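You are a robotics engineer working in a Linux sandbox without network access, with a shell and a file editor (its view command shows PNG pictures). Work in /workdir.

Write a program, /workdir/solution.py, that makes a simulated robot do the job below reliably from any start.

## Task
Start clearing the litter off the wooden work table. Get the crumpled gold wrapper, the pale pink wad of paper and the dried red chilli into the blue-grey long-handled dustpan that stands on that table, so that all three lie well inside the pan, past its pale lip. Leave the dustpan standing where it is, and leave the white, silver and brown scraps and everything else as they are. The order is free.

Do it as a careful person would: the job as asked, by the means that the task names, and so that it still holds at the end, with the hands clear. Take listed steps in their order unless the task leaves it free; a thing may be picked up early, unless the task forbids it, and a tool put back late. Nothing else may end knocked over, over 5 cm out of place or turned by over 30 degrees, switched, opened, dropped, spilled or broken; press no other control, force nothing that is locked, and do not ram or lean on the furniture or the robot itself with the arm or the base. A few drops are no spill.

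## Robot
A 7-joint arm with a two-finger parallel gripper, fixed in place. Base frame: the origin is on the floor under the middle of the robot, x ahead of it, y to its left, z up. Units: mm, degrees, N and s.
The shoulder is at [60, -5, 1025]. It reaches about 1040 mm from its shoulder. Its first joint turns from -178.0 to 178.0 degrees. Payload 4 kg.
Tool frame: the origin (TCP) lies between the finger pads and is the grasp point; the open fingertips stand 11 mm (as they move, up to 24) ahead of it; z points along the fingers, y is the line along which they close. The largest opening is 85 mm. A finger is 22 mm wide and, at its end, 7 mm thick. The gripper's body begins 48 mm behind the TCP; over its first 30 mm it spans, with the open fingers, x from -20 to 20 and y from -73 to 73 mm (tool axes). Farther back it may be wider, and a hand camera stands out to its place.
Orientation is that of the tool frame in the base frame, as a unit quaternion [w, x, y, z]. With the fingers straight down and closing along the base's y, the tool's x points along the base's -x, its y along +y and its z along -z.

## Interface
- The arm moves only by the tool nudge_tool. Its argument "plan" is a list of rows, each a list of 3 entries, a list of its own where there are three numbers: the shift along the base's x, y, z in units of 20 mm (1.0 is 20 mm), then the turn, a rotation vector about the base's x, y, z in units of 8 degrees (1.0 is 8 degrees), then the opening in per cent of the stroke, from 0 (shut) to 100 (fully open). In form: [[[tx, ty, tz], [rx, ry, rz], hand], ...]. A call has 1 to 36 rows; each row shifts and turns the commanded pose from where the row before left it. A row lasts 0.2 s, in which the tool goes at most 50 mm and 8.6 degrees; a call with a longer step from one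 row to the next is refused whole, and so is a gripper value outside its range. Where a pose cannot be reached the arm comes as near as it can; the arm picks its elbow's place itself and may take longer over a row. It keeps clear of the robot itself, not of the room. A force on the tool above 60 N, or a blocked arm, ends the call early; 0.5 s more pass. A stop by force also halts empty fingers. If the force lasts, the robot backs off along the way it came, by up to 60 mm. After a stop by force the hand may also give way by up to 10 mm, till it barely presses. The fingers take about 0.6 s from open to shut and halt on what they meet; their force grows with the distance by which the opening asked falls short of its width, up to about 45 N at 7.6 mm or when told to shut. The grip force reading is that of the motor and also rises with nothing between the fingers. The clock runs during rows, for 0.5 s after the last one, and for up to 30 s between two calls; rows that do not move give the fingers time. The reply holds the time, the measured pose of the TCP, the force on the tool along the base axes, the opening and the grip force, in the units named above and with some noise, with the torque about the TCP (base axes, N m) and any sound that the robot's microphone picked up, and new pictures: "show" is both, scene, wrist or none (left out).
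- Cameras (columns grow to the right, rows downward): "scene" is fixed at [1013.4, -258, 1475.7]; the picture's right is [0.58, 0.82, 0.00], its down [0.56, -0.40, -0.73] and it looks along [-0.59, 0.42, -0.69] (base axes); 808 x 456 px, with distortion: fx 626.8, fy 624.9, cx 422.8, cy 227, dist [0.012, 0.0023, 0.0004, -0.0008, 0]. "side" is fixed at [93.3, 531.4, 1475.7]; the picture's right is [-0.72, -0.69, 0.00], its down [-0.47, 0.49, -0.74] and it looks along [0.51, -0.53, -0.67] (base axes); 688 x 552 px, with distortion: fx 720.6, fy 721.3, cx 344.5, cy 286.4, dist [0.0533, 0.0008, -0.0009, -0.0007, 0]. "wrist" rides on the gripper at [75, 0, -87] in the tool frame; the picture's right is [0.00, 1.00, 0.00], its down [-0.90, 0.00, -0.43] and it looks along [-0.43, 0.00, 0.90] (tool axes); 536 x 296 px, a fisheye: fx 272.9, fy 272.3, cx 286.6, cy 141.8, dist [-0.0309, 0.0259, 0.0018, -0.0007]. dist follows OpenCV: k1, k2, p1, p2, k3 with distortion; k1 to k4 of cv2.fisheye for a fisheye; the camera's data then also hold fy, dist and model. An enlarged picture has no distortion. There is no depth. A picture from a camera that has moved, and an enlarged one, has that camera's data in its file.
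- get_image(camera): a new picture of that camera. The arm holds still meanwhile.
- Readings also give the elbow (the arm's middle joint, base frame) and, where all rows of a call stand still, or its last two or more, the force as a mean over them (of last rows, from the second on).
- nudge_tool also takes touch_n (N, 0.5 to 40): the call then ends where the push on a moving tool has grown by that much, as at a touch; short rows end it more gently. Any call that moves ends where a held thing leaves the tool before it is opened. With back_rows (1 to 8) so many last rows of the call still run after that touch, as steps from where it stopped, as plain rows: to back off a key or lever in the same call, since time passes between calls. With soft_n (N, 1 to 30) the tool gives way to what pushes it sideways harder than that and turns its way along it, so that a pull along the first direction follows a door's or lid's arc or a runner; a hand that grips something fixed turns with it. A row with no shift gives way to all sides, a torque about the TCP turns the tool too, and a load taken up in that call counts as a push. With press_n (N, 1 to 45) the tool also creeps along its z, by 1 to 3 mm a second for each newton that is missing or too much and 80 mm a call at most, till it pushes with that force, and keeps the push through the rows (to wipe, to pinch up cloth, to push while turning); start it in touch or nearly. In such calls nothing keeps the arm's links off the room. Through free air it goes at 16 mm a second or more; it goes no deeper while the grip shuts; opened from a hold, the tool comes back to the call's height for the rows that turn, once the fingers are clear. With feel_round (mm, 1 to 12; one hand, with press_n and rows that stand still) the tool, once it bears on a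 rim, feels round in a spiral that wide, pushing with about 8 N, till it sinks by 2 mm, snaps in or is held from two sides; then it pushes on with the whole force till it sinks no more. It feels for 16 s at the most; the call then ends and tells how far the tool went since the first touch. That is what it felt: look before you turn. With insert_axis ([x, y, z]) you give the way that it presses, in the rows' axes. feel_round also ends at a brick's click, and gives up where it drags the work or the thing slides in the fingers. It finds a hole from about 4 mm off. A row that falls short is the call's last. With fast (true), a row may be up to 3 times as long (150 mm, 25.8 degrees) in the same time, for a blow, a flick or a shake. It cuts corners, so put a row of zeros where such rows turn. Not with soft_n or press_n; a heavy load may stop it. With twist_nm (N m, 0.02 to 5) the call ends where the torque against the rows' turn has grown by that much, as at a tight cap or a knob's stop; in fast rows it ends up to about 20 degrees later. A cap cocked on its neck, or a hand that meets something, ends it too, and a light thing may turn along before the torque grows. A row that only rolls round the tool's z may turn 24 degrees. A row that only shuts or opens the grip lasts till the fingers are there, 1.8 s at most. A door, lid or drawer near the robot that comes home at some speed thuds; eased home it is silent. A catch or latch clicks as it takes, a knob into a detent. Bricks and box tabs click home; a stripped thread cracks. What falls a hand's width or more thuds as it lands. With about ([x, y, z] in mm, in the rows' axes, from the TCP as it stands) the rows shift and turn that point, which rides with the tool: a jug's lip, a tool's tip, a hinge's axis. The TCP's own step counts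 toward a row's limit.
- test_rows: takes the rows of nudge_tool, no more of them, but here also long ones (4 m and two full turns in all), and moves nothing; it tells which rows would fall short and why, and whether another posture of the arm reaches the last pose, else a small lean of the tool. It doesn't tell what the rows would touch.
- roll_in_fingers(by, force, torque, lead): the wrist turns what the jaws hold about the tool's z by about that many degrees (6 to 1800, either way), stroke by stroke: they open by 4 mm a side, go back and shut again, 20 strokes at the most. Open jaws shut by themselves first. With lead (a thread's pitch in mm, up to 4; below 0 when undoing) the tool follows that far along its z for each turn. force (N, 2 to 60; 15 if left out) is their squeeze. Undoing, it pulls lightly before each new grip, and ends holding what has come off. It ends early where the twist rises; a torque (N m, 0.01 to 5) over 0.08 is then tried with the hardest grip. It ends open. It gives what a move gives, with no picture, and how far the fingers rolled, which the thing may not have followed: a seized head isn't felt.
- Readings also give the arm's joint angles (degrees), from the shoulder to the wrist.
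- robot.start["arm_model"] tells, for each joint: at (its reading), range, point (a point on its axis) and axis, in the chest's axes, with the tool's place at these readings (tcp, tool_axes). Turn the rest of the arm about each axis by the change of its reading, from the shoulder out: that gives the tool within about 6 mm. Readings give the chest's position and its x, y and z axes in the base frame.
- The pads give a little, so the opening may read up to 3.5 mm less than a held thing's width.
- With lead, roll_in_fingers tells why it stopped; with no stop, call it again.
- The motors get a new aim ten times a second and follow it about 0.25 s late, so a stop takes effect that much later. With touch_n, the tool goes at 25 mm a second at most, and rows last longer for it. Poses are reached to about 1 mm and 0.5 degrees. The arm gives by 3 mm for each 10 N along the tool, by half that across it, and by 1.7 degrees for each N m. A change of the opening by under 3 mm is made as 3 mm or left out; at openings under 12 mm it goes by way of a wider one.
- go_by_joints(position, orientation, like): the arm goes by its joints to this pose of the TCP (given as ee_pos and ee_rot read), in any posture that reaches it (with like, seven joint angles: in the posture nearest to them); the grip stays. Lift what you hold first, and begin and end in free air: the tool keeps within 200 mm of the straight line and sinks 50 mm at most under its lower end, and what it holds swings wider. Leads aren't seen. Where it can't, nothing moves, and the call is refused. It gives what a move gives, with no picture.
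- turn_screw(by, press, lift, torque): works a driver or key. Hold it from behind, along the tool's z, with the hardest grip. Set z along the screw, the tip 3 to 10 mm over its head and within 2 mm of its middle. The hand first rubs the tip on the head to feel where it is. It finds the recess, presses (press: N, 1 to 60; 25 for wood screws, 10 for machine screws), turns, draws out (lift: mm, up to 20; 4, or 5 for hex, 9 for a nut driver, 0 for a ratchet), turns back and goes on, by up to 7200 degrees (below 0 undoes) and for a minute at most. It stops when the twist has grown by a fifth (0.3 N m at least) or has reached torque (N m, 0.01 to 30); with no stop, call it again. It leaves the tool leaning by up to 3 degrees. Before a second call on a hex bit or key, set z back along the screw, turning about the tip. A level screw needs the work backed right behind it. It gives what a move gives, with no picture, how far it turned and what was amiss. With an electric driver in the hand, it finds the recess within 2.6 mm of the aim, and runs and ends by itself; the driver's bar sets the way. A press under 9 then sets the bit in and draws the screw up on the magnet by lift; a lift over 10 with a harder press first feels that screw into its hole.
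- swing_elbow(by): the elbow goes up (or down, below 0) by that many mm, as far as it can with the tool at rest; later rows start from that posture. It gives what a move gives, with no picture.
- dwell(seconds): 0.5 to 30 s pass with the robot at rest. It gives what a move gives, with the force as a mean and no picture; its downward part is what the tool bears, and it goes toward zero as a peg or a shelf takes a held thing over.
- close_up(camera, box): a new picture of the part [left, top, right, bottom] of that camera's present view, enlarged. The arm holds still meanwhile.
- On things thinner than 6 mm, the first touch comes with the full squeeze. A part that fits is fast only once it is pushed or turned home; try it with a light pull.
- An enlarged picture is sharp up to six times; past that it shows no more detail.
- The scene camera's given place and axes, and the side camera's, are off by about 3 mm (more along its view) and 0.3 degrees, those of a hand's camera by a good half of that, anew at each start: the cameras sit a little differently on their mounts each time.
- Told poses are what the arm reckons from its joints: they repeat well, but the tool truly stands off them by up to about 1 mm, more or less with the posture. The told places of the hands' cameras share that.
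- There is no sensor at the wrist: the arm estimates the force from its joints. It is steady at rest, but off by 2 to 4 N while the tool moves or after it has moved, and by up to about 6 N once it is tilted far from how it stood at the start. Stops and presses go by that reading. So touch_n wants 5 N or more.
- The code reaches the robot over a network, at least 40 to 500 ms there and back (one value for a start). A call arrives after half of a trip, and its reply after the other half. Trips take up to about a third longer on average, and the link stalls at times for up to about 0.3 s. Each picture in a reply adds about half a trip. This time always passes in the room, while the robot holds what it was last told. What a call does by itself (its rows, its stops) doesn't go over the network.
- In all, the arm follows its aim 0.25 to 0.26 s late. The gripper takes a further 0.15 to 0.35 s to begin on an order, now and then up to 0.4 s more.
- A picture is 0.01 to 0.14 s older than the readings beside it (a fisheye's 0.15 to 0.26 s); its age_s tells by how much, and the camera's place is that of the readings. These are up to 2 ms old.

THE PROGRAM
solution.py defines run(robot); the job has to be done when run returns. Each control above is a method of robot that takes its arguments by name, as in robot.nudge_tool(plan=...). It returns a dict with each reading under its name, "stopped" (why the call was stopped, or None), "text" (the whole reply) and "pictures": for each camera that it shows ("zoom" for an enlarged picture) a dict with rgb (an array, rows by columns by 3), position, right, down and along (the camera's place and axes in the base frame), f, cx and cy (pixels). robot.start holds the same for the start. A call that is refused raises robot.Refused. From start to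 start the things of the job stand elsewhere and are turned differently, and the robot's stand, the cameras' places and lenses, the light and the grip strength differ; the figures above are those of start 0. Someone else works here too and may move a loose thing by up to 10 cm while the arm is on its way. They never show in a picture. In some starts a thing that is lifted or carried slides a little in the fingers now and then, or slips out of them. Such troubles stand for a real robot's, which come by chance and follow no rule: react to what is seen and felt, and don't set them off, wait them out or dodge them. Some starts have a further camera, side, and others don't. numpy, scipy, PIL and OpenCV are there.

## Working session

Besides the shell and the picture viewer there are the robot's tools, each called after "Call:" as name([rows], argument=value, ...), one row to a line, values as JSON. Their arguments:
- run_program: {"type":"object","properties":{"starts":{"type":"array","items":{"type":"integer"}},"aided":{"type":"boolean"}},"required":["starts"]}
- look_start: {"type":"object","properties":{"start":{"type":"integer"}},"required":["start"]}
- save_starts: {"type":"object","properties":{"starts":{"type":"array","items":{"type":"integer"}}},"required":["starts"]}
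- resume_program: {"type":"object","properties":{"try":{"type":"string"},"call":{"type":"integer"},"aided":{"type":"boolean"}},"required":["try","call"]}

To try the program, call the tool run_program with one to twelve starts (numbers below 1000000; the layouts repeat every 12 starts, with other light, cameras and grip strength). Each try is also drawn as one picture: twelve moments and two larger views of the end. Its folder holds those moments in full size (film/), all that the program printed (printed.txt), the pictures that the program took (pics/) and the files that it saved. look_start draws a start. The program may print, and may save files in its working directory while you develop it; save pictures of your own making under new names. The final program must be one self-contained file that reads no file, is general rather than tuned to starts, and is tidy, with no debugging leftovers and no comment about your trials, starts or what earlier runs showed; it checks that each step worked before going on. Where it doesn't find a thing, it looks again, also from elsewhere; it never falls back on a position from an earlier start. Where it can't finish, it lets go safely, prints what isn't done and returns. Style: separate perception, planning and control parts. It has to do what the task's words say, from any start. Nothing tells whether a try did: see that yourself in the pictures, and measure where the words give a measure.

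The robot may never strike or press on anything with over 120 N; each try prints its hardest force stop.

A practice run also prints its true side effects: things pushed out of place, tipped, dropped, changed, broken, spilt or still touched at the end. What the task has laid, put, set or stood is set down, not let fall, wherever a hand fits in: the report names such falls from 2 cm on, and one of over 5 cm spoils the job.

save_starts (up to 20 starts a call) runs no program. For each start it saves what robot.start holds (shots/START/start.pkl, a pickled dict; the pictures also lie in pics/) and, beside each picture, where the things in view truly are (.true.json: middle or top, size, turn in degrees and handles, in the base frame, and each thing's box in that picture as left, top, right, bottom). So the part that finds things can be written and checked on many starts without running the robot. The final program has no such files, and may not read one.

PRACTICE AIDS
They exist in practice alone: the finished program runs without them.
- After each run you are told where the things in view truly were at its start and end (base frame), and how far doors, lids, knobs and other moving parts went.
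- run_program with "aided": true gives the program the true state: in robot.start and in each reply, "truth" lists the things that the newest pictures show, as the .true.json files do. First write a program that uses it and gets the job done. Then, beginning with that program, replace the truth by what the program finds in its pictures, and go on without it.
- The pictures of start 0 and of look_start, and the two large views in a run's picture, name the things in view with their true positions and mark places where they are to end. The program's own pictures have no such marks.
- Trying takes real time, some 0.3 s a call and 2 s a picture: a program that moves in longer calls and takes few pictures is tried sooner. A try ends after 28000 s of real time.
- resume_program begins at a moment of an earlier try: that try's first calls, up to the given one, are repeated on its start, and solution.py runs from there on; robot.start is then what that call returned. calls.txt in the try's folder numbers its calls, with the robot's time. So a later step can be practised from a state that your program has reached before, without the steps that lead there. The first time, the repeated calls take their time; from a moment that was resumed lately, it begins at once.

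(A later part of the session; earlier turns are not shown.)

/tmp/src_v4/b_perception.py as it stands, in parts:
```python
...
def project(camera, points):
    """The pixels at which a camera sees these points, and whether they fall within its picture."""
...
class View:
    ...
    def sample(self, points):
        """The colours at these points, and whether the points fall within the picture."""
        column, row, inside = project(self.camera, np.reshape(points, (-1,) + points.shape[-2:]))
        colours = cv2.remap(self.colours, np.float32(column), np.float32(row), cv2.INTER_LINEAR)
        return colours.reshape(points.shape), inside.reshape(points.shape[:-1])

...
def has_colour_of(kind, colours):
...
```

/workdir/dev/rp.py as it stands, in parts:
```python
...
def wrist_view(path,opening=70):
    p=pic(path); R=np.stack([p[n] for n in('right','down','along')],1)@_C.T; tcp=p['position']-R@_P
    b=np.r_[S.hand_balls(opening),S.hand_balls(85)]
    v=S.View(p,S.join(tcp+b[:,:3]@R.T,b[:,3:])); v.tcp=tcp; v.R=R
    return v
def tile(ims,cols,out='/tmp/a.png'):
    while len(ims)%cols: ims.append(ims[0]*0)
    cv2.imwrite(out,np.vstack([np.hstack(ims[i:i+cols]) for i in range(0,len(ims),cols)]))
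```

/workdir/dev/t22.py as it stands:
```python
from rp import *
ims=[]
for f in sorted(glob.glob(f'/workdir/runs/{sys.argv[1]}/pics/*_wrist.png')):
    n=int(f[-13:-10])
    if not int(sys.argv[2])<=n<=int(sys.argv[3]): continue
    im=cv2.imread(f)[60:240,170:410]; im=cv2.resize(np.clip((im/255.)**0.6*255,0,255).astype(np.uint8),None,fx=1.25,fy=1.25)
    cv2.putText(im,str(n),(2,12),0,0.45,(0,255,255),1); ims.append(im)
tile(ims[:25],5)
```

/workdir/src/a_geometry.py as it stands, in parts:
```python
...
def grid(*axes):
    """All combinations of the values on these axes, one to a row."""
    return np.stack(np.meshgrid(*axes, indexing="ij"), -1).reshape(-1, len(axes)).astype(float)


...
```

Call:
run_program(starts=[43,100,101,102,103,104,105,106,107,108,109,110])

```text
start 43: the program ran to its end; ended at 212 s after 92 calls; force stops 0; side effects: toffee wrapper was let fall 4 cm into its place; picture: runs/024_start43/film.png
truly, at the start (base frame, mm): paper wad middle [800.0, -18.0, 793.0], turned 53.0 degrees; blue dustpan top [743.0, 312.0, 783.0], turned 139.0 degrees; toffee wrapper middle [358.0, 195.0, 791.0], turned 148.0 degrees; dried chilli middle [431.0, 102.0, 786.0], turned 54.0 degrees; blue dustpan middle [712.0, 277.0, 1223.0], turned 139.0 degrees; foil shred middle [566.0, 453.0, 783.0], turned -68.0 degrees; paper wad middle [438.0, 495.0, 796.0], turned 10.0 degrees; grey bin lid button middle [609.0, 616.0, 1079.0], slid to -0.0 (shut 0.0, open 4.0); grey bin middle [669.0, 664.0, 930.0], turned -45.0 degrees; grey bin lid middle [676.0, 683.0, 1086.0], turned to 0.8 degrees (shut 0.0, open 92.0)
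truly, at the end (base frame, mm): paper wad middle [783.0, 343.0, 797.0], turned 21.0 degrees; blue dustpan top [743.0, 312.0, 783.0], turned 139.0 degrees; toffee wrapper middle [743.0, 363.0, 794.0], turned 90.0 degrees; dried chilli middle [725.0, 353.0, 789.0], turned 98.0 degrees; grey bin lid button middle [609.0, 616.0, 1079.0], slid to -0.0 (shut 0.0, open 4.0); blue dustpan middle [712.0, 277.0, 1223.0], turned 139.0 degrees; grey bin lid middle [676.0, 683.0, 1086.0], turned to 0.8 degrees (shut 0.0, open 92.0); grey bin middle [669.0, 664.0, 930.0], turned -45.0 degrees; foil shred middle [566.0, 453.0, 783.0], turned -68.0 degrees; paper wad middle [438.0, 495.0, 796.0], turned 10.0 degrees; bristles middle [799.0, 507.0, 810.0], turned to -0.9 degrees (shut -50.0, open 50.0); bristles middle [799.0, 508.0, 790.0], turned to 0.0 degrees (shut -50.0, open 50.0)
truly, parts that move: grey bin lid button slides from 0 (shut) to 4 (open) mm: -0 at the start, -0 to -0 on the way, -0 at the end; grey bin lid turns from 0 (shut) to 92 (open) degrees: 0.8 at the start, 0.8 to 0.8 on the way, 0.8 at the end; bristles turns from -50 (shut) to 50 (open) degrees: -0.9 at the start, -0.9 to -0.9 on the way, -0.9 at the end; bristles turns from -50 (shut) to 50 (open) degrees: 0 at the start, 0 to 0 on the way, 0 at the end; bristles turns from -50 (shut) to 50 (open) degrees: -0.9 at the start, -0.9 to -0.9 on the way, -0.9 at the end; bristles turns from -50 (shut) to 50 (open) degrees: 0 at the start, 0 to 0 on the way, 0 at the end; bristles turns from -50 (shut) to 50 (open) degrees: -0.9 at the start, -0.9 to -0.9 on the way, -0.9 at the end; bristles turns from -50 (shut) to 50 (open) degrees: 0 at the start, 0 to 0 on the way, 0 at the end
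gold wrapper: the arm didn't get there: stopped in row 35: the held thing left the tool; the commanded pose is now the measured one
All three pieces lie well inside the dustpan.

start 100: the program ran to its end; ended at 163 s after 91 calls; force stops 0; side effects: none; picture: runs/024_start100/film.png
truly, at the start (base frame, mm): paper wad middle [694.0, -44.0, 793.0], turned 141.0 degrees; blue dustpan top [636.0, 325.0, 783.0], turned -45.0 degrees; toffee wrapper middle [232.0, 423.0, 791.0], turned 174.0 degrees; dried chilli middle [330.0, 200.0, 786.0], turned -175.0 degrees; paper wad middle [368.0, 495.0, 796.0], turned 10.0 degrees; foil shred middle [495.0, 453.0, 783.0], turned -68.0 degrees; grey bin lid button middle [538.0, 616.0, 1079.0], slid to -0.0 (shut 0.0, open 4.0)
truly, at the end (base frame, mm): paper wad middle [666.0, 304.0, 796.0], turned 104.0 degrees; blue dustpan top [636.0, 325.0, 783.0], turned -45.0 degrees; toffee wrapper middle [601.0, 342.0, 794.0], turned 135.0 degrees; dried chilli middle [584.0, 303.0, 789.0], turned 131.0 degrees; blue dustpan middle [669.0, 358.0, 1223.0], turned -45.0 degrees; seed husk middle [799.0, 191.0, 783.0], turned 73.0 degrees; foil shred middle [495.0, 453.0, 783.0], turned -68.0 degrees; bristles middle [729.0, 507.0, 810.0], turned to -0.9 degrees (shut -50.0, open 50.0); paper scrap middle [788.0, 53.0, 781.0], its own corners [[814.0, 44.0, 780.0], [802.0, 66.0, 783.0], [768.0, 80.0, 786.0], [776.0, 26.0, 780.0]], 100% lying open; bristles middle [729.0, 508.0, 790.0], turned to 0.0 degrees (shut -50.0, open 50.0); grey bin lid button middle [538.0, 616.0, 1079.0], slid to -0.0 (shut 0.0, open 4.0); left work table drawer middle [505.0, 211.0, 662.0], slid to 0.0 (shut 0.0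, open 330.0); paper wad middle [933.0, 269.0, 797.0], turned 135.0 degrees; bristles middle [769.0, 548.0, 810.0], turned to -0.9 degrees (shut -50.0, open 50.0); bristles middle [769.0, 548.0, 790.0], turned to 0.0 degrees (shut -50.0, open 50.0); paper wad middle [368.0, 495.0, 796.0], turned 10.0 degrees
truly, parts that move: grey bin lid button slides from 0 (shut) to 4 (open) mm: -0 at the start, -0 to -0 on the way, -0 at the end; left work table drawer slides from 0 (shut) to 330 (open) mm: 0 at the start, 0 to 0 on the way, 0 at the end; bristles turns from -50 (shut) to 50 (open) degrees: -0.9 at the start, -0.9 to -0.9 on the way, -0.9 at the end; bristles turns from -50 (shut) to 50 (open) degrees: 0 at the start, 0 to 0 on the way, 0 at the end; bristles turns from -50 (shut) to 50 (open) degrees: -0.9 at the start, -0.9 to -0.9 on the way, -0.9 at the end; bristles turns from -50 (shut) to 50 (open) degrees: 0 at the start, 0 to 0 on the way, 0 at the end; bristles turns from -50 (shut) to 50 (open) degrees: -0.9 at the start, -0.9 to -0.9 on the way, -0.9 at the end; bristles turns from -50 (shut) to 50 (open) degrees: 0 at the start, 0 to 0 on the way, 0 at the end
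All three pieces lie well inside the dustpan.

start 101: the program ran to its end; ended at 156 s after 89 calls; force stops 0; side effects: none; picture: runs/024_start101/film.png
truly, at the start (base frame, mm): paper wad middle [541.0, 101.0, 793.0], turned -15.0 degrees; blue dustpan top [601.0, 361.0, 783.0], turned -45.0 degrees; toffee wrapper middle [338.0, 123.0, 791.0], turned 104.0 degrees; dried chilli middle [669.0, 137.0, 786.0], turned -5.0 degrees; paper scrap middle [753.0, 88.0, 781.0], its own corners [[778.0, 79.0, 780.0], [766.0, 101.0, 783.0], [733.0, 116.0, 786.0], [741.0, 61.0, 780.0]], 100% lying open
truly, at the end (base frame, mm): paper wad middle [564.0, 417.0, 796.0], turned -34.0 degrees; blue dustpan top [601.0, 361.0, 783.0], turned -45.0 degrees; toffee wrapper middle [602.0, 285.0, 794.0], turned 160.0 degrees; dried chilli middle [607.0, 348.0, 789.0], turned -15.0 degrees; blue dustpan middle [634.0, 394.0, 1223.0], turned -45.0 degrees; foil shred middle [460.0, 488.0, 783.0], turned -68.0 degrees; seed husk middle [764.0, 226.0, 783.0], turned 73.0 degrees; grey bin lid button middle [503.0, 651.0, 1079.0], slid to -0.0 (shut 0.0, open 4.0); bristles middle [693.0, 543.0, 810.0], turned to -0.9 degrees (shut -50.0, open 50.0); bristles middle [693.0, 543.0, 790.0], turned to 0.0 degrees (shut -50.0, open 50.0); paper scrap middle [753.0, 88.0, 781.0], its own corners [[778.0, 79.0, 780.0], [766.0, 101.0, 783.0], [733.0, 116.0, 786.0], [741.0, 61.0, 780.0]], 100% lying open; paper wad middle [332.0, 530.0, 796.0], turned 10.0 degrees; bristles middle [734.0, 583.0, 810.0], turned to -0.9 degrees (shut -50.0, open 50.0); bristles middle [734.0, 583.0, 790.0], turned to 0.0 degrees (shut -50.0, open 50.0); grey bin middle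 [563.0, 700.0, 930.0], turned -45.0 degrees; paper wad middle [898.0, 304.0, 797.0], turned 135.0 degrees
truly, parts that move: grey bin lid button slides from 0 (shut) to 4 (open) mm: -0 at the start, -0 to -0 on the way, -0 at the end; bristles turns from -50 (shut) to 50 (open) degrees: -0.9 at the start, -0.9 to -0.9 on the way, -0.9 at the end; bristles turns from -50 (shut) to 50 (open) degrees: 0 at the start, 0 to 0 on the way, 0 at the end; bristles turns from -50 (shut) to 50 (open) degrees: -0.9 at the start, -0.9 to -0.9 on the way, -0.9 at the end; bristles turns from -50 (shut) to 50 (open) degrees: 0 at the start, 0 to 0 on the way, 0 at the end; bristles turns from -50 (shut) to 50 (open) degrees: 0 at the start, 0 to 0 on the way, 0 at the end; bristles turns from -50 (shut) to 50 (open) degrees: -0.9 at the start, -0.9 to -0.9 on the way, -0.9 at the end
All three pieces lie well inside the dustpan.

start 102: the program ran to its end; ended at 162 s after 93 calls; force stops 0; side effects: none; picture: runs/024_start102/film.png
truly, at the start (base frame, mm): paper wad middle [665.0, -139.0, 793.0], turned -106.0 degrees; blue dustpan top [636.0, 325.0, 783.0], turned -45.0 degrees; toffee wrapper middle [234.0, 230.0, 791.0], turned -168.0 degrees; dried chilli middle [326.0, 120.0, 786.0], turned -24.0 degrees; blue dustpan middle [669.0, 358.0, 1223.0], turned -45.0 degrees; foil shred middle [495.0, 453.0, 783.0], turned -68.0 degrees; seed husk middle [799.0, 191.0, 783.0], turned 73.0 degrees; paper scrap middle [788.0, 53.0, 781.0], its own corners [[814.0, 44.0, 780.0], [802.0, 66.0, 783.0], [768.0, 80.0, 786.0], [776.0, 26.0, 780.0]], 100% lying open; paper wad middle [368.0, 495.0, 796.0], turned 10.0 degrees
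truly, at the end (base frame, mm): paper wad middle [605.0, 373.0, 796.0], turned -35.0 degrees; blue dustpan top [636.0, 325.0, 783.0], turned -45.0 degrees; toffee wrapper middle [663.0, 308.0, 794.0], turned 146.0 degrees; dried chilli middle [609.0, 279.0, 789.0], turned -49.0 degrees; blue dustpan middle [669.0, 358.0, 1223.0], turned -45.0 degrees; seed husk middle [799.0, 191.0, 783.0], turned 73.0 degrees; foil shred middle [495.0, 453.0, 783.0], turned -68.0 degrees; bristles middle [729.0, 507.0, 810.0], turned to -0.9 degrees (shut -50.0, open 50.0); paper scrap middle [788.0, 53.0, 781.0], its own corners [[814.0, 44.0, 780.0], [802.0, 66.0, 783.0], [768.0, 80.0, 786.0], [776.0, 26.0, 780.0]], 100% lying open; bristles middle [729.0, 508.0, 790.0], turned to 0.0 degrees (shut -50.0, open 50.0); grey bin lid button middle [538.0, 616.0, 1079.0], slid to -0.0 (shut 0.0, open 4.0); paper wad middle [933.0, 269.0, 797.0], turned 135.0 degrees; bristles middle [769.0, 548.0, 810.0], turned to -0.9 degrees (shut -50.0, open 50.0); bristles middle [769.0, 548.0, 790.0], turned to 0.0 degrees (shut -50.0, open 50.0); paper wad middle [368.0, 495.0, 796.0], turned 10.0 degrees; grey bin middle [598.0, 664.0, 930.0], turned -45.0 degrees
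truly, parts that move: grey bin lid button slides from 0 (shut) to 4 (open) mm: -0 at the start, -0 to -0 on the way, -0 at the end; bristles turns from -50 (shut) to 50 (open) degrees: -0.9 at the start, -0.9 to -0.9 on the way, -0.9 at the end; bristles turns from -50 (shut) to 50 (open) degrees: 0 at the start, 0 to 0 on the way, 0 at the end; bristles turns from -50 (shut) to 50 (open) degrees: -0.9 at the start, -0.9 to -0.9 on the way, -0.9 at the end; bristles turns from -50 (shut) to 50 (open) degrees: 0 at the start, 0 to 0 on the way, 0 at the end; bristles turns from -50 (shut) to 50 (open) degrees: -0.9 at the start, -0.9 to -0.9 on the way, -0.9 at the end; bristles turns from -50 (shut) to 50 (open) degrees: 0 at the start, 0 to 0 on the way, 0 at the end
All three pieces lie well inside the dustpan.

start 103: the program ran to its end; ended at 195 s after 93 calls; force stops 0; side effects: none; picture: runs/024_start103/film.png
truly, at the start (base frame, mm): paper wad middle [800.0, -18.0, 793.0], turned 53.0 degrees; blue dustpan top [743.0, 312.0, 783.0], turned 139.0 degrees; toffee wrapper middle [358.0, 195.0, 791.0], turned 148.0 degrees; dried chilli middle [431.0, 102.0, 786.0], turned 54.0 degrees
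truly, at the end (base frame, mm): paper wad middle [685.0, 343.0, 796.0], turned 139.0 degrees; blue dustpan top [743.0, 312.0, 783.0], turned 139.0 degrees; toffee wrapper middle [764.0, 341.0, 794.0], turned 76.0 degrees; dried chilli middle [733.0, 362.0, 789.0], turned 81.0 degrees; blue dustpan middle [712.0, 277.0, 1223.0], turned 139.0 degrees; grey bin lid button middle [609.0, 616.0, 1079.0], slid to -0.0 (shut 0.0, open 4.0); grey bin lid middle [676.0, 683.0, 1086.0], turned to 0.8 degrees (shut 0.0, open 92.0); grey bin middle [669.0, 664.0, 930.0], turned -45.0 degrees; foil shred middle [566.0, 453.0, 783.0], turned -68.0 degrees; paper wad middle [438.0, 495.0, 796.0], turned 10.0 degrees; bristles middle [799.0, 507.0, 810.0], turned to -0.9 degrees (shut -50.0, open 50.0); bristles middle [799.0, 508.0, 790.0], turned to 0.0 degrees (shut -50.0, open 50.0)
truly, parts that move: grey bin lid button slides from 0 (shut) to 4 (open) mm: -0 at the start, -0 to -0 on the way, -0 at the end; grey bin lid turns from 0 (shut) to 92 (open) degrees: 0.8 at the start, 0.8 to 0.8 on the way, 0.8 at the end; bristles turns from -50 (shut) to 50 (open) degrees: -0.9 at the start, -0.9 to -0.9 on the way, -0.9 at the end; bristles turns from -50 (shut) to 50 (open) degrees: 0 at the start, 0 to 0 on the way, 0 at the end; bristles turns from -50 (shut) to 50 (open) degrees: -0.9 at the start, -0.9 to -0.9 on the way, -0.9 at the end; bristles turns from -50 (shut) to 50 (open) degrees: 0 at the start, 0 to 0 on the way, 0 at the end; bristles turns from -50 (shut) to 50 (open) degrees: -0.9 at the start, -0.9 to -0.9 on the way, -0.9 at the end; bristles turns from -50 (shut) to 50 (open) degrees: 0 at the start, 0 to 0 on the way, 0 at the end
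All three pieces lie well inside the dustpan.

start 104: the program ran to its end; ended at 156 s after 89 calls; force stops 0; side effects: none; picture: runs/024_start104/film.png
truly, at the start (base frame, mm): paper wad middle [613.0, -71.0, 793.0], turned 179.0 degrees; blue dustpan top [601.0, 361.0, 783.0], turned -45.0 degrees; toffee wrapper middle [216.0, 402.0, 791.0], turned -140.0 degrees; dried chilli middle [461.0, 192.0, 786.0], turned -81.0 degrees; blue dustpan middle [634.0, 394.0, 1223.0], turned -45.0 degrees; paper scrap middle [753.0, 88.0, 781.0], its own corners [[778.0, 79.0, 780.0], [766.0, 101.0, 783.0], [733.0, 116.0, 786.0], [741.0, 61.0, 780.0]], 100% lying open; left work table drawer middle [469.0, 246.0, 662.0], slid to 0.0 (shut 0.0, open 330.0)
truly, at the end (base frame, mm): paper wad middle [654.0, 333.0, 796.0], turned 175.0 degrees; blue dustpan top [601.0, 361.0, 783.0], turned -45.0 degrees; toffee wrapper middle [539.0, 371.0, 794.0], turned -151.0 degrees; dried chilli middle [607.0, 329.0, 789.0], turned -74.0 degrees; blue dustpan middle [634.0, 394.0, 1223.0], turned -45.0 degrees; seed husk middle [764.0, 226.0, 783.0], turned 73.0 degrees; foil shred middle [460.0, 488.0, 783.0], turned -68.0 degrees; bristles middle [693.0, 543.0, 810.0], turned to -0.9 degrees (shut -50.0, open 50.0); paper scrap middle [753.0, 88.0, 781.0], its own corners [[778.0, 79.0, 780.0], [766.0, 101.0, 783.0], [733.0, 116.0, 786.0], [741.0, 61.0, 780.0]], 100% lying open; bristles middle [693.0, 543.0, 790.0], turned to 0.0 degrees (shut -50.0, open 50.0); grey bin lid button middle [503.0, 651.0, 1079.0], slid to -0.0 (shut 0.0, open 4.0); paper wad middle [898.0, 304.0, 797.0], turned 135.0 degrees; left work table drawer middle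 [469.0, 246.0, 662.0], slid to 0.0 (shut 0.0, open 330.0); bristles middle [734.0, 583.0, 810.0], turned to -0.9 degrees (shut -50.0, open 50.0); bristles middle [734.0, 583.0, 790.0], turned to 0.0 degrees (shut -50.0, open 50.0); paper wad middle [332.0, 530.0, 796.0], turned 10.0 degrees
truly, parts that move: left work table drawer slides from 0 (shut) to 330 (open) mm: 0 at the start, 0 to 0 on the way, 0 at the end; grey bin lid button slides from 0 (shut) to 4 (open) mm: -0 at the start, -0 to -0 on the way, -0 at the end; bristles turns from -50 (shut) to 50 (open) degrees: -0.9 at the start, -0.9 to -0.9 on the way, -0.9 at the end; bristles turns from -50 (shut) to 50 (open) degrees: 0 at the start, 0 to 0 on the way, 0 at the end; bristles turns from -50 (shut) to 50 (open) degrees: -0.9 at the start, -0.9 to -0.9 on the way, -0.9 at the end; bristles turns from -50 (shut) to 50 (open) degrees: 0 at the start, 0 to 0 on the way, 0 at the end; bristles turns from -50 (shut) to 50 (open) degrees: -0.9 at the start, -0.9 to -0.9 on the way, -0.9 at the end; bristles turns from -50 (shut) to 50 (open) degrees: 0 at the start, 0 to 0 on the way, 0 at the end
All three pieces lie well inside the dustpan.

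start 105: the program ran to its end; ended at 156 s after 88 calls; force stops 0; side effects: none; picture: runs/024_start105/film.png
truly, at the start (base frame, mm): paper wad middle [713.0, -178.0, 793.0], turned 134.0 degrees; blue dustpan top [601.0, 361.0, 783.0], turned -45.0 degrees; toffee wrapper middle [103.0, 357.0, 791.0], turned 78.0 degrees; dried chilli middle [642.0, 144.0, 786.0], turned 24.0 degrees; blue dustpan middle [634.0, 394.0, 1223.0], turned -45.0 degrees; foil shred middle [460.0, 488.0, 783.0], turned -68.0 degrees; paper wad middle [332.0, 530.0, 796.0], turned 10.0 degrees; grey bin lid button middle [503.0, 651.0, 1079.0], slid to -0.0 (shut 0.0, open 4.0)
truly, at the end (base frame, mm): paper wad middle [538.0, 378.0, 796.0], turned 124.0 degrees; blue dustpan top [601.0, 361.0, 783.0], turned -45.0 degrees; toffee wrapper middle [608.0, 310.0, 794.0], turned -5.0 degrees; dried chilli middle [615.0, 342.0, 789.0], turned 0.0 degrees; blue dustpan middle [634.0, 394.0, 1223.0], turned -45.0 degrees; grey bin lid button middle [503.0, 651.0, 1079.0], slid to -0.0 (shut 0.0, open 4.0); foil shred middle [460.0, 488.0, 783.0], turned -68.0 degrees; grey bin lid middle [569.0, 718.0, 1086.0], turned to 0.8 degrees (shut 0.0, open 92.0)
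truly, parts that move: grey bin lid button slides from 0 (shut) to 4 (open) mm: -0 at the start, -0 to -0 on the way, -0 at the end; bristles turns from -50 (shut) to 50 (open) degrees: -0.9 at the start, -0.9 to -0.9 on the way, -0.9 at the end; bristles turns from -50 (shut) to 50 (open) degrees: 0 at the start, 0 to 0 on the way, 0 at the end; bristles turns from -50 (shut) to 50 (open) degrees: -0.9 at the start, -0.9 to -0.9 on the way, -0.9 at the end; bristles turns from -50 (shut) to 50 (open) degrees: 0 at the start, 0 to 0 on the way, 0 at the end; bristles turns from -50 (shut) to 50 (open) degrees: -0.9 at the start, -0.9 to -0.9 on the way, -0.9 at the end; bristles turns from -50 (shut) to 50 (open) degrees: -0.9 at the start, -0.9 to -0.9 on the way, -0.9 at the end; grey bin lid turns from 0 (shut) to 92 (open) degrees: 0.8 at the start, 0.8 to 0.8 on the way, 0.8 at the end
All three pieces lie well inside the dustpan.

start 106: the program ran to its end; ended at 183 s after 91 calls; force stops 0; side effects: none; picture: runs/024_start106/film.png
truly, at the start (base frame, mm): paper wad middle [675.0, -170.0, 793.0], turned 151.0 degrees; blue dustpan top [636.0, 325.0, 783.0], turned -45.0 degrees; toffee wrapper middle [243.0, 423.0, 791.0], turned -43.0 degrees; dried chilli middle [420.0, 41.0, 786.0], turned 95.0 degrees; paper scrap middle [788.0, 53.0, 781.0], its own corners [[814.0, 44.0, 780.0], [802.0, 66.0, 783.0], [768.0, 80.0, 786.0], [776.0, 26.0, 780.0]], 100% lying open
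truly, at the end (base frame, mm): paper wad middle [668.0, 304.0, 796.0], turned 100.0 degrees; blue dustpan top [636.0, 325.0, 783.0], turned -45.0 degrees; toffee wrapper middle [616.0, 348.0, 794.0], turned -48.0 degrees; dried chilli middle [586.0, 303.0, 789.0], turned 131.0 degrees; blue dustpan middle [669.0, 358.0, 1223.0], turned -45.0 degrees; seed husk middle [799.0, 191.0, 783.0], turned 73.0 degrees; foil shred middle [495.0, 453.0, 783.0], turned -68.0 degrees; bristles middle [729.0, 507.0, 810.0], turned to -0.9 degrees (shut -50.0, open 50.0); paper scrap middle [788.0, 53.0, 781.0], its own corners [[814.0, 44.0, 780.0], [802.0, 66.0, 783.0], [768.0, 80.0, 786.0], [776.0, 26.0, 780.0]], 100% lying open; bristles middle [729.0, 508.0, 790.0], turned to 0.0 degrees (shut -50.0, open 50.0); paper wad middle [933.0, 269.0, 797.0], turned 135.0 degrees; grey bin lid button middle [538.0, 616.0, 1079.0], slid to -0.0 (shut 0.0, open 4.0); bristles middle [769.0, 548.0, 810.0], turned to -0.9 degrees (shut -50.0, open 50.0); bristles middle [769.0, 548.0, 790.0], turned to 0.0 degrees (shut -50.0, open 50.0); paper wad middle [368.0, 495.0, 796.0], turned 10.0 degrees; grey bin middle [598.0, 664.0, 930.0], turned -45.0 degrees
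truly, parts that move: grey bin lid button slides from 0 (shut) to 4 (open) mm: -0 at the start, -0 to -0 on the way, -0 at the end; left work table drawer slides from 0 (shut) to 330 (open) mm: 0 at the start, 0 to 0 on the way, 0 at the end; bristles turns from -50 (shut) to 50 (open) degrees: -0.9 at the start, -0.9 to -0.9 on the way, -0.9 at the end; bristles turns from -50 (shut) to 50 (open) degrees: 0 at the start, 0 to 0 on the way, 0 at the end; bristles turns from -50 (shut) to 50 (open) degrees: -0.9 at the start, -0.9 to -0.9 on the way, -0.9 at the end; bristles turns from -50 (shut) to 50 (open) degrees: 0 at the start, 0 to 0 on the way, 0 at the end; bristles turns from -50 (shut) to 50 (open) degrees: -0.9 at the start, -0.9 to -0.9 on the way, -0.9 at the end
All three pieces lie well inside the dustpan.

start 107: the program ran to its end; ended at 155 s after 89 calls; force stops 0; side effects: none; picture: runs/024_start107/film.png
truly, at the start (base frame, mm): paper wad middle [819.0, 109.0, 793.0], turned 126.0 degrees; blue dustpan top [636.0, 325.0, 783.0], turned -45.0 degrees; toffee wrapper middle [319.0, 291.0, 791.0], turned 19.0 degrees; dried chilli middle [316.0, 159.0, 786.0], turned 92.0 degrees; blue dustpan middle [669.0, 358.0, 1223.0], turned -45.0 degrees; paper scrap middle [788.0, 53.0, 781.0], its own corners [[814.0, 44.0, 780.0], [802.0, 66.0, 783.0], [768.0, 80.0, 786.0], [776.0, 26.0, 780.0]], 100% lying open
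truly, at the end (base frame, mm): paper wad middle [675.0, 295.0, 796.0], turned 108.0 degrees; blue dustpan top [636.0, 325.0, 783.0], turned -45.0 degrees; toffee wrapper middle [622.0, 341.0, 794.0], turned -35.0 degrees; dried chilli middle [590.0, 300.0, 789.0], turned 131.0 degrees; blue dustpan middle [669.0, 358.0, 1223.0], turned -45.0 degrees; seed husk middle [799.0, 191.0, 783.0], turned 73.0 degrees; foil shred middle [495.0, 453.0, 783.0], turned -68.0 degrees; bristles middle [729.0, 507.0, 810.0], turned to -0.9 degrees (shut -50.0, open 50.0); paper scrap middle [788.0, 53.0, 781.0], its own corners [[814.0, 44.0, 780.0], [802.0, 66.0, 783.0], [768.0, 80.0, 786.0], [776.0, 26.0, 780.0]], 100% lying open; bristles middle [729.0, 508.0, 790.0], turned to 0.0 degrees (shut -50.0, open 50.0); grey bin lid button middle [538.0, 616.0, 1079.0], slid to -0.0 (shut 0.0, open 4.0); paper wad middle [933.0, 269.0, 797.0], turned 135.0 degrees; bristles middle [769.0, 548.0, 810.0], turned to -0.9 degrees (shut -50.0, open 50.0); bristles middle [769.0, 548.0, 790.0], turned to 0.0 degrees (shut -50.0, open 50.0); paper wad middle [368.0, 495.0, 796.0], turned 10.0 degrees; grey bin middle [598.0, 664.0, 930.0], turned -45.0 degrees
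truly, parts that move: grey bin lid button slides from 0 (shut) to 4 (open) mm: -0 at the start, -0 to -0 on the way, -0 at the end; grey bin lid turns from 0 (shut) to 92 (open) degrees: 0.8 at the start, 0.8 to 0.8 on the way, 0.8 at the end; bristles turns from -50 (shut) to 50 (open) degrees: -0.9 at the start, -0.9 to -0.9 on the way, -0.9 at the end; bristles turns from -50 (shut) to 50 (open) degrees: 0 at the start, 0 to 0 on the way, 0 at the end; bristles turns from -50 (shut) to 50 (open) degrees: -0.9 at the start, -0.9 to -0.9 on the way, -0.9 at the end; bristles turns from -50 (shut) to 50 (open) degrees: 0 at the start, 0 to 0 on the way, 0 at the end; bristles turns from -50 (shut) to 50 (open) degrees: -0.9 at the start, -0.9 to -0.9 on the way, -0.9 at the end; bristles turns from -50 (shut) to 50 (open) degrees: 0 at the start, 0 to 0 on the way, 0 at the end
All three pieces lie well inside the dustpan.

start 108: the program ran to its end; ended at 184 s after 91 calls; force stops 0; side effects: none; picture: runs/024_start108/film.png
truly, at the start (base frame, mm): paper wad middle [665.0, 6.0, 793.0], turned -177.0 degrees; blue dustpan top [636.0, 325.0, 783.0], turned -45.0 degrees; toffee wrapper middle [515.0, 108.0, 791.0], turned -127.0 degrees; dried chilli middle [448.0, 119.0, 786.0], turned -138.0 degrees; paper wad middle [368.0, 495.0, 796.0], turned 10.0 degrees; foil shred middle [495.0, 453.0, 783.0], turned -68.0 degrees; blue dustpan middle [669.0, 358.0, 1223.0], turned -45.0 degrees
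truly, at the end (base frame, mm): paper wad middle [570.0, 347.0, 796.0], turned 132.0 degrees; blue dustpan top [636.0, 325.0, 783.0], turned -45.0 degrees; toffee wrapper middle [637.0, 258.0, 794.0], turned -173.0 degrees; dried chilli middle [615.0, 319.0, 789.0], turned 176.0 degrees; blue dustpan middle [669.0, 358.0, 1223.0], turned -45.0 degrees; seed husk middle [799.0, 191.0, 783.0], turned 73.0 degrees; bristles middle [729.0, 507.0, 810.0], turned to -0.9 degrees (shut -50.0, open 50.0); paper scrap middle [788.0, 53.0, 781.0], its own corners [[814.0, 44.0, 780.0], [802.0, 66.0, 783.0], [768.0, 80.0, 786.0], [776.0, 26.0, 780.0]], 100% lying open; bristles middle [729.0, 508.0, 790.0], turned to 0.0 degrees (shut -50.0, open 50.0); left work table drawer middle [505.0, 211.0, 662.0], slid to 0.0 (shut 0.0, open 330.0); paper wad middle [933.0, 269.0, 797.0], turned 135.0 degrees; bristles middle [769.0, 548.0, 810.0], turned to -0.9 degrees (shut -50.0, open 50.0); bristles middle [769.0, 548.0, 790.0], turned to 0.0 degrees (shut -50.0, open 50.0); paper wad middle [368.0, 495.0, 796.0], turned 10.0 degrees; grey bin middle [598.0, 664.0, 930.0], turned -45.0 degrees; bristles middle [810.0, 588.0, 810.0], turned to -0.9 degrees (shut -50.0, open 50.0)
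truly, parts that move: left work table drawer slides from 0 (shut) to 330 (open) mm: 0 at the start, 0 to 0 on the way, 0 at the end; bristles turns from -50 (shut) to 50 (open) degrees: -0.9 at the start, -0.9 to -0.9 on the way, -0.9 at the end; bristles turns from -50 (shut) to 50 (open) degrees: 0 at the start, 0 to 0 on the way, 0 at the end; bristles turns from -50 (shut) to 50 (open) degrees: -0.9 at the start, -0.9 to -0.9 on the way, -0.9 at the end; bristles turns from -50 (shut) to 50 (open) degrees: -0.9 at the start, -0.9 to -0.9 on the way, -0.9 at the end; bristles turns from -50 (shut) to 50 (open) degrees: -0.9 at the start, -0.9 to -0.9 on the way, -0.9 at the end; grey bin lid turns from 0 (shut) to 92 (open) degrees: 0.8 at the start, 0.8 to 0.8 on the way, 0.8 at the end; bristles turns from -50 (shut) to 50 (open) degrees: 0 at the start, 0 to 0 on the way, 0 at the end
All three pieces lie well inside the dustpan.

start 109: the program ran to its end; ended at 182 s after 91 calls; force stops 0; side effects: none; picture: runs/024_start109/film.png
truly, at the start (base frame, mm): paper wad middle [622.0, 112.0, 793.0], turned 113.0 degrees; blue dustpan top [636.0, 396.0, 783.0], turned -45.0 degrees; toffee wrapper middle [361.0, 181.0, 791.0], turned -87.0 degrees; dried chilli middle [426.0, 314.0, 786.0], turned 48.0 degrees; paper wad middle [368.0, 566.0, 796.0], turned 10.0 degrees; blue dustpan middle [669.0, 429.0, 1223.0], turned -45.0 degrees; grey bin lid button middle [538.0, 687.0, 1079.0], slid to -0.0 (shut 0.0, open 4.0)
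truly, at the end (base frame, mm): paper wad middle [580.0, 416.0, 796.0], turned 117.0 degrees; blue dustpan top [636.0, 396.0, 783.0], turned -45.0 degrees; toffee wrapper middle [651.0, 339.0, 794.0], turned -28.0 degrees; dried chilli middle [657.0, 384.0, 789.0], turned 2.0 degrees; blue dustpan middle [669.0, 429.0, 1223.0], turned -45.0 degrees; foil shred middle [495.0, 523.0, 783.0], turned -68.0 degrees; grey bin lid button middle [538.0, 687.0, 1079.0], slid to -0.0 (shut 0.0, open 4.0); bristles middle [729.0, 578.0, 810.0], turned to -0.9 degrees (shut -50.0, open 50.0); bristles middle [729.0, 578.0, 790.0], turned to 0.0 degrees (shut -50.0, open 50.0); paper wad middle [368.0, 566.0, 796.0], turned 10.0 degrees; seed husk middle [799.0, 262.0, 783.0], turned 73.0 degrees; grey bin middle [598.0, 735.0, 930.0], turned -45.0 degrees; bristles middle [769.0, 619.0, 810.0], turned to -0.9 degrees (shut -50.0, open 50.0); grey bin lid middle [605.0, 753.0, 1086.0], turned to 0.8 degrees (shut 0.0, open 92.0); bristles middle [769.0, 619.0, 790.0], turned to 0.0 degrees (shut -50.0, open 50.0); paper scrap middle [788.0, 123.0, 781.0], its own corners [[814.0, 115.0, 780.0], [802.0, 136.0, 783.0], [768.0, 151.0, 786.0], [776.0, 97.0, 780.0]], 100% lying open
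truly, parts that move: grey bin lid button slides from 0 (shut) to 4 (open) mm: -0 at the start, -0 to -0 on the way, -0 at the end; grey bin lid turns from 0 (shut) to 92 (open) degrees: 0.8 at the start, 0.8 to 0.8 on the way, 0.8 at the end; bristles turns from -50 (shut) to 50 (open) degrees: -0.9 at the start, -0.9 to -0.9 on the way, -0.9 at the end; bristles turns from -50 (shut) to 50 (open) degrees: 0 at the start, 0 to 0 on the way, 0 at the end; bristles turns from -50 (shut) to 50 (open) degrees: -0.9 at the start, -0.9 to -0.9 on the way, -0.9 at the end; bristles turns from -50 (shut) to 50 (open) degrees: 0 at the start, 0 to 0 on the way, 0 at the end; bristles turns from -50 (shut) to 50 (open) degrees: -0.9 at the start, -0.9 to -0.9 on the way, -0.9 at the end; bristles turns from -50 (shut) to 50 (open) degrees: -0.9 at the start, -0.9 to -0.9 on the way, -0.9 at the end
All three pieces lie well inside the dustpan.

start 110: the program ran to its end; ended at 170 s after 94 calls; force stops 0; side effects: none; picture: runs/024_start110/film.png
truly, at the start (base frame, mm): paper wad middle [604.0, -95.0, 793.0], turned -94.0 degrees; blue dustpan top [672.0, 361.0, 783.0], turned -45.0 degrees; toffee wrapper middle [553.0, 229.0, 791.0], turned -85.0 degrees; dried chilli middle [447.0, 146.0, 786.0], turned 23.0 degrees
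truly, at the end (base frame, mm): paper wad middle [642.0, 394.0, 796.0], turned -106.0 degrees; blue dustpan top [672.0, 361.0, 783.0], turned -45.0 degrees; toffee wrapper middle [689.0, 295.0, 794.0], turned -34.0 degrees; dried chilli middle [659.0, 343.0, 789.0], turned -20.0 degrees; blue dustpan middle [705.0, 394.0, 1223.0], turned -45.0 degrees; foil shred middle [530.0, 488.0, 783.0], turned -68.0 degrees; grey bin lid button middle [573.0, 651.0, 1079.0], slid to -0.0 (shut 0.0, open 4.0); bristles middle [764.0, 543.0, 810.0], turned to -0.9 degrees (shut -50.0, open 50.0); bristles middle [764.0, 543.0, 790.0], turned to 0.0 degrees (shut -50.0, open 50.0); seed husk middle [834.0, 226.0, 783.0], turned 73.0 degrees; paper wad middle [403.0, 530.0, 796.0], turned 10.0 degrees; grey bin middle [633.0, 700.0, 930.0], turned -45.0 degrees; bristles middle [805.0, 583.0, 810.0], turned to -0.9 degrees (shut -50.0, open 50.0); grey bin lid middle [640.0, 718.0, 1086.0], turned to 0.8 degrees (shut 0.0, open 92.0); bristles middle [804.0, 583.0, 790.0], turned to 0.0 degrees (shut -50.0, open 50.0); paper scrap middle [824.0, 88.0, 781.0], its own corners [[849.0, 79.0, 780.0], [837.0, 101.0, 783.0], [803.0, 116.0, 786.0], [812.0, 61.0, 780.0]], 100% lying open
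truly, parts that move: grey bin lid button slides from 0 (shut) to 4 (open) mm: -0 at the start, -0 to -0 on the way, -0 at the end; bristles turns from -50 (shut) to 50 (open) degrees: -0.9 at the start, -0.9 to -0.9 on the way, -0.9 at the end; bristles turns from -50 (shut) to 50 (open) degrees: 0 at the start, 0 to 0 on the way, 0 at the end; bristles turns from -50 (shut) to 50 (open) degrees: -0.9 at the start, -0.9 to -0.9 on the way, -0.9 at the end; bristles turns from -50 (shut) to 50 (open) degrees: 0 at the start, 0 to 0 on the way, 0 at the end; bristles turns from -50 (shut) to 50 (open) degrees: -0.9 at the start, -0.9 to -0.9 on the way, -0.9 at the end; bristles turns from -50 (shut) to 50 (open) degrees: 0 at the start, 0 to 0 on the way, 0 at the end; grey bin lid turns from 0 (shut) to 92 (open) degrees: 0.8 at the start, 0.8 to 0.8 on the way, 0.8 at the end
All three pieces lie well inside the dustpan.
```

```bash
cd /workdir; python3 dev/sum.py 024
```

```text
024_start43 P0.83/-3 chil14 >14 wrap60 !!gold wrapper  row 35: the held thing left the tool [751. 341. 843.   9. -25 wad22 >21(dz17) P0.82/2 i25 i28 i26 minq0.98
024_start100 P0.93/7 chil14 >14 wrap60 >60 wad22 >20 P0.79/0 i34 i47 i55 minq0.97
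024_start101 P0.76/-0 chil14 >14 wrap60 >59 wad22 >22 P0.67/0 i39 i21 i23 minq0.95
024_start102 P0.94/9 chil14 >14 wrap61 >61 wad23 >22 P0.78/0 i32 i51 i34 minq0.99
024_start103 P0.84/-7 chil14 >14 wrap60 >59 wad22 >22 P0.82/1 i21 i32 i23 minq0.98
024_start104 P0.73/-3 i-150 i-142 chil14 >14 wrap61 >61 wad22 >22 P0.63/0 i38 i35 i33 minq0.98
024_start105 P0.92/3 chil14 >14 wrap60 >60 wad24 >22 P0.93/-0 i24 i33 i30 minq0.98
024_start106 P0.94/6 chil14 >14 wrap60 >60 wad22 >22 P0.78/0 i38 i50 i54 minq0.97
024_start107 P0.94/3 chil14 >14 wrap60 >59 wad22 >22 P0.8/1 i35q0.6 i62 i43 minq0.99
024_start108 P0.92/8 chil14 >14 wrap60 >59 wad23 >23 P0.77/0 i40 i27 i24 minq0.97
024_start109 P0.76/-11 chil14 >14 wrap61 >61 wad20 >20 P0.76/-0 i32 i36 i33 minq0.97
024_start110 P0.95/14 i-112 chil14 >14 wrap61 >61 wad22 >22 P0.74/1 i21 i33 i32 minq0.96
```

View /workdir/runs/024_start43/film.png

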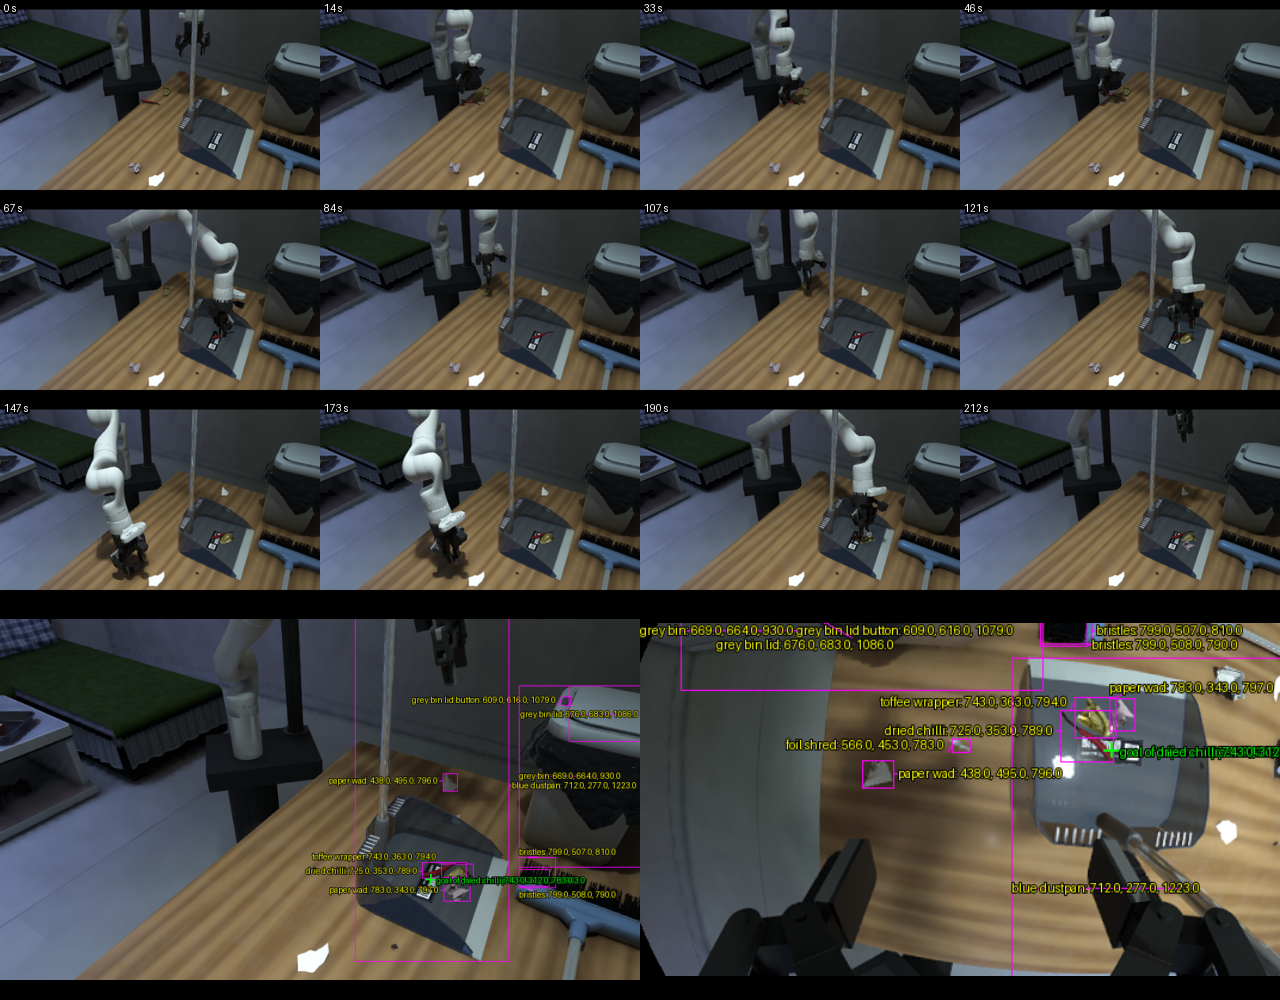

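```bash
cd /workdir; ls runs/024_start43; for r in runs/024_*; do echo -n "$r $(ls $r/pics | grep -c side.png) ; "; done; echo; python3 dev/sum.py 012 013 015 018 2>/dev/null | grep -i "SHIFT\|PANMOVED" | cut -c1-200; cd dev; python3 t22.py 024_start43 0 200
```

```text
calls.txt
dbg.txt
film
film.png
pics
printed.txt
solution.py
runs/024_start100 4 ; runs/024_start101 3 ; runs/024_start102 5 ; runs/024_start103 2 ; runs/024_start104 3 ; runs/024_start105 3 ; runs/024_start106 6 ; runs/024_start107 2 ; runs/024_start108 4 ; runs/024_start109 3 ; runs/024_start110 6 ; runs/024_start43 1 ; 
```

View /tmp/a.png

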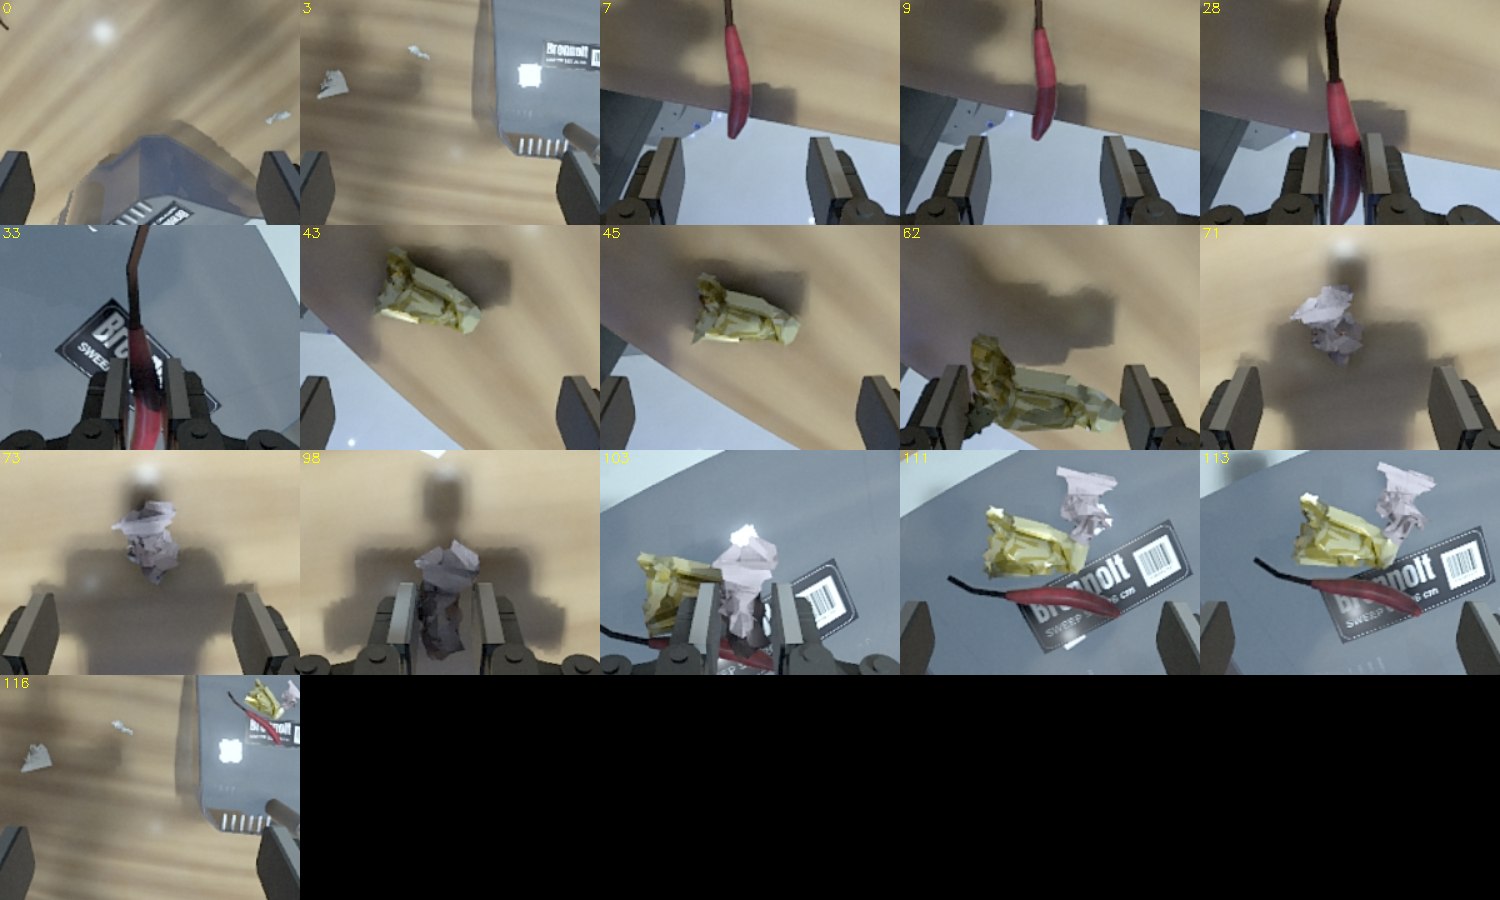

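```bash
cd /workdir/dev; cat > t23.py <<'E'
from rp import *
ims=[]
for r in sorted(glob.glob(f'/workdir/runs/{sys.argv[1]}*')):
    for f in sorted(glob.glob(r+'/pics/*_wrist.png')):
        v=wrist_view(f,60)
        if not 835<v.tcp[2]<850 and not 838<v.tcp[2]<860: continue
        pts=v.tcp+S.grid(np.arange(-8,9,4),np.arange(-20,21,4),[5])@v.R.T
        if S.has_colour_of(S.WRAPPER,v.sample(pts)[0]).mean()<0.4: continue
        im=cv2.imread(f); K=3
        im=cv2.resize(np.clip((im/255.)**0.6*255,0,255).astype(np.uint8),None,fx=K,fy=K,interpolation=cv2.INTER_CUBIC)
        for y in (-30,30):
            q=v.tcp+np.array([[-11,y,18.5],[11,y,18.5],[11,y,-10],[-11,y,-10]])@v.R.T
            c,rr,_=S.project(v.camera,q); cv2.polylines(im,[np.int32(np.c_[c,rr]*K)],True,(0,0,255),1)
        for z,col in((16,(255,0,0)),(6,(0,255,0))):
            q=v.tcp+np.array([[0,-30,z],[0,30,z]])@v.R.T
            c,rr,_=S.project(v.camera,q); cv2.polylines(im,[np.int32(np.c_[c,rr]*K)],False,col,1)
        im=im[135*K:255*K,205*K:370*K].copy(); cv2.putText(im,r.split('start')[1]+' '+f[-13:-10],(2,14),0,0.5,(0,255,255),1); ims.append(im); break
tile(ims[:12],3)
E
python3 t23.py 024
```

```text
(no output)
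```

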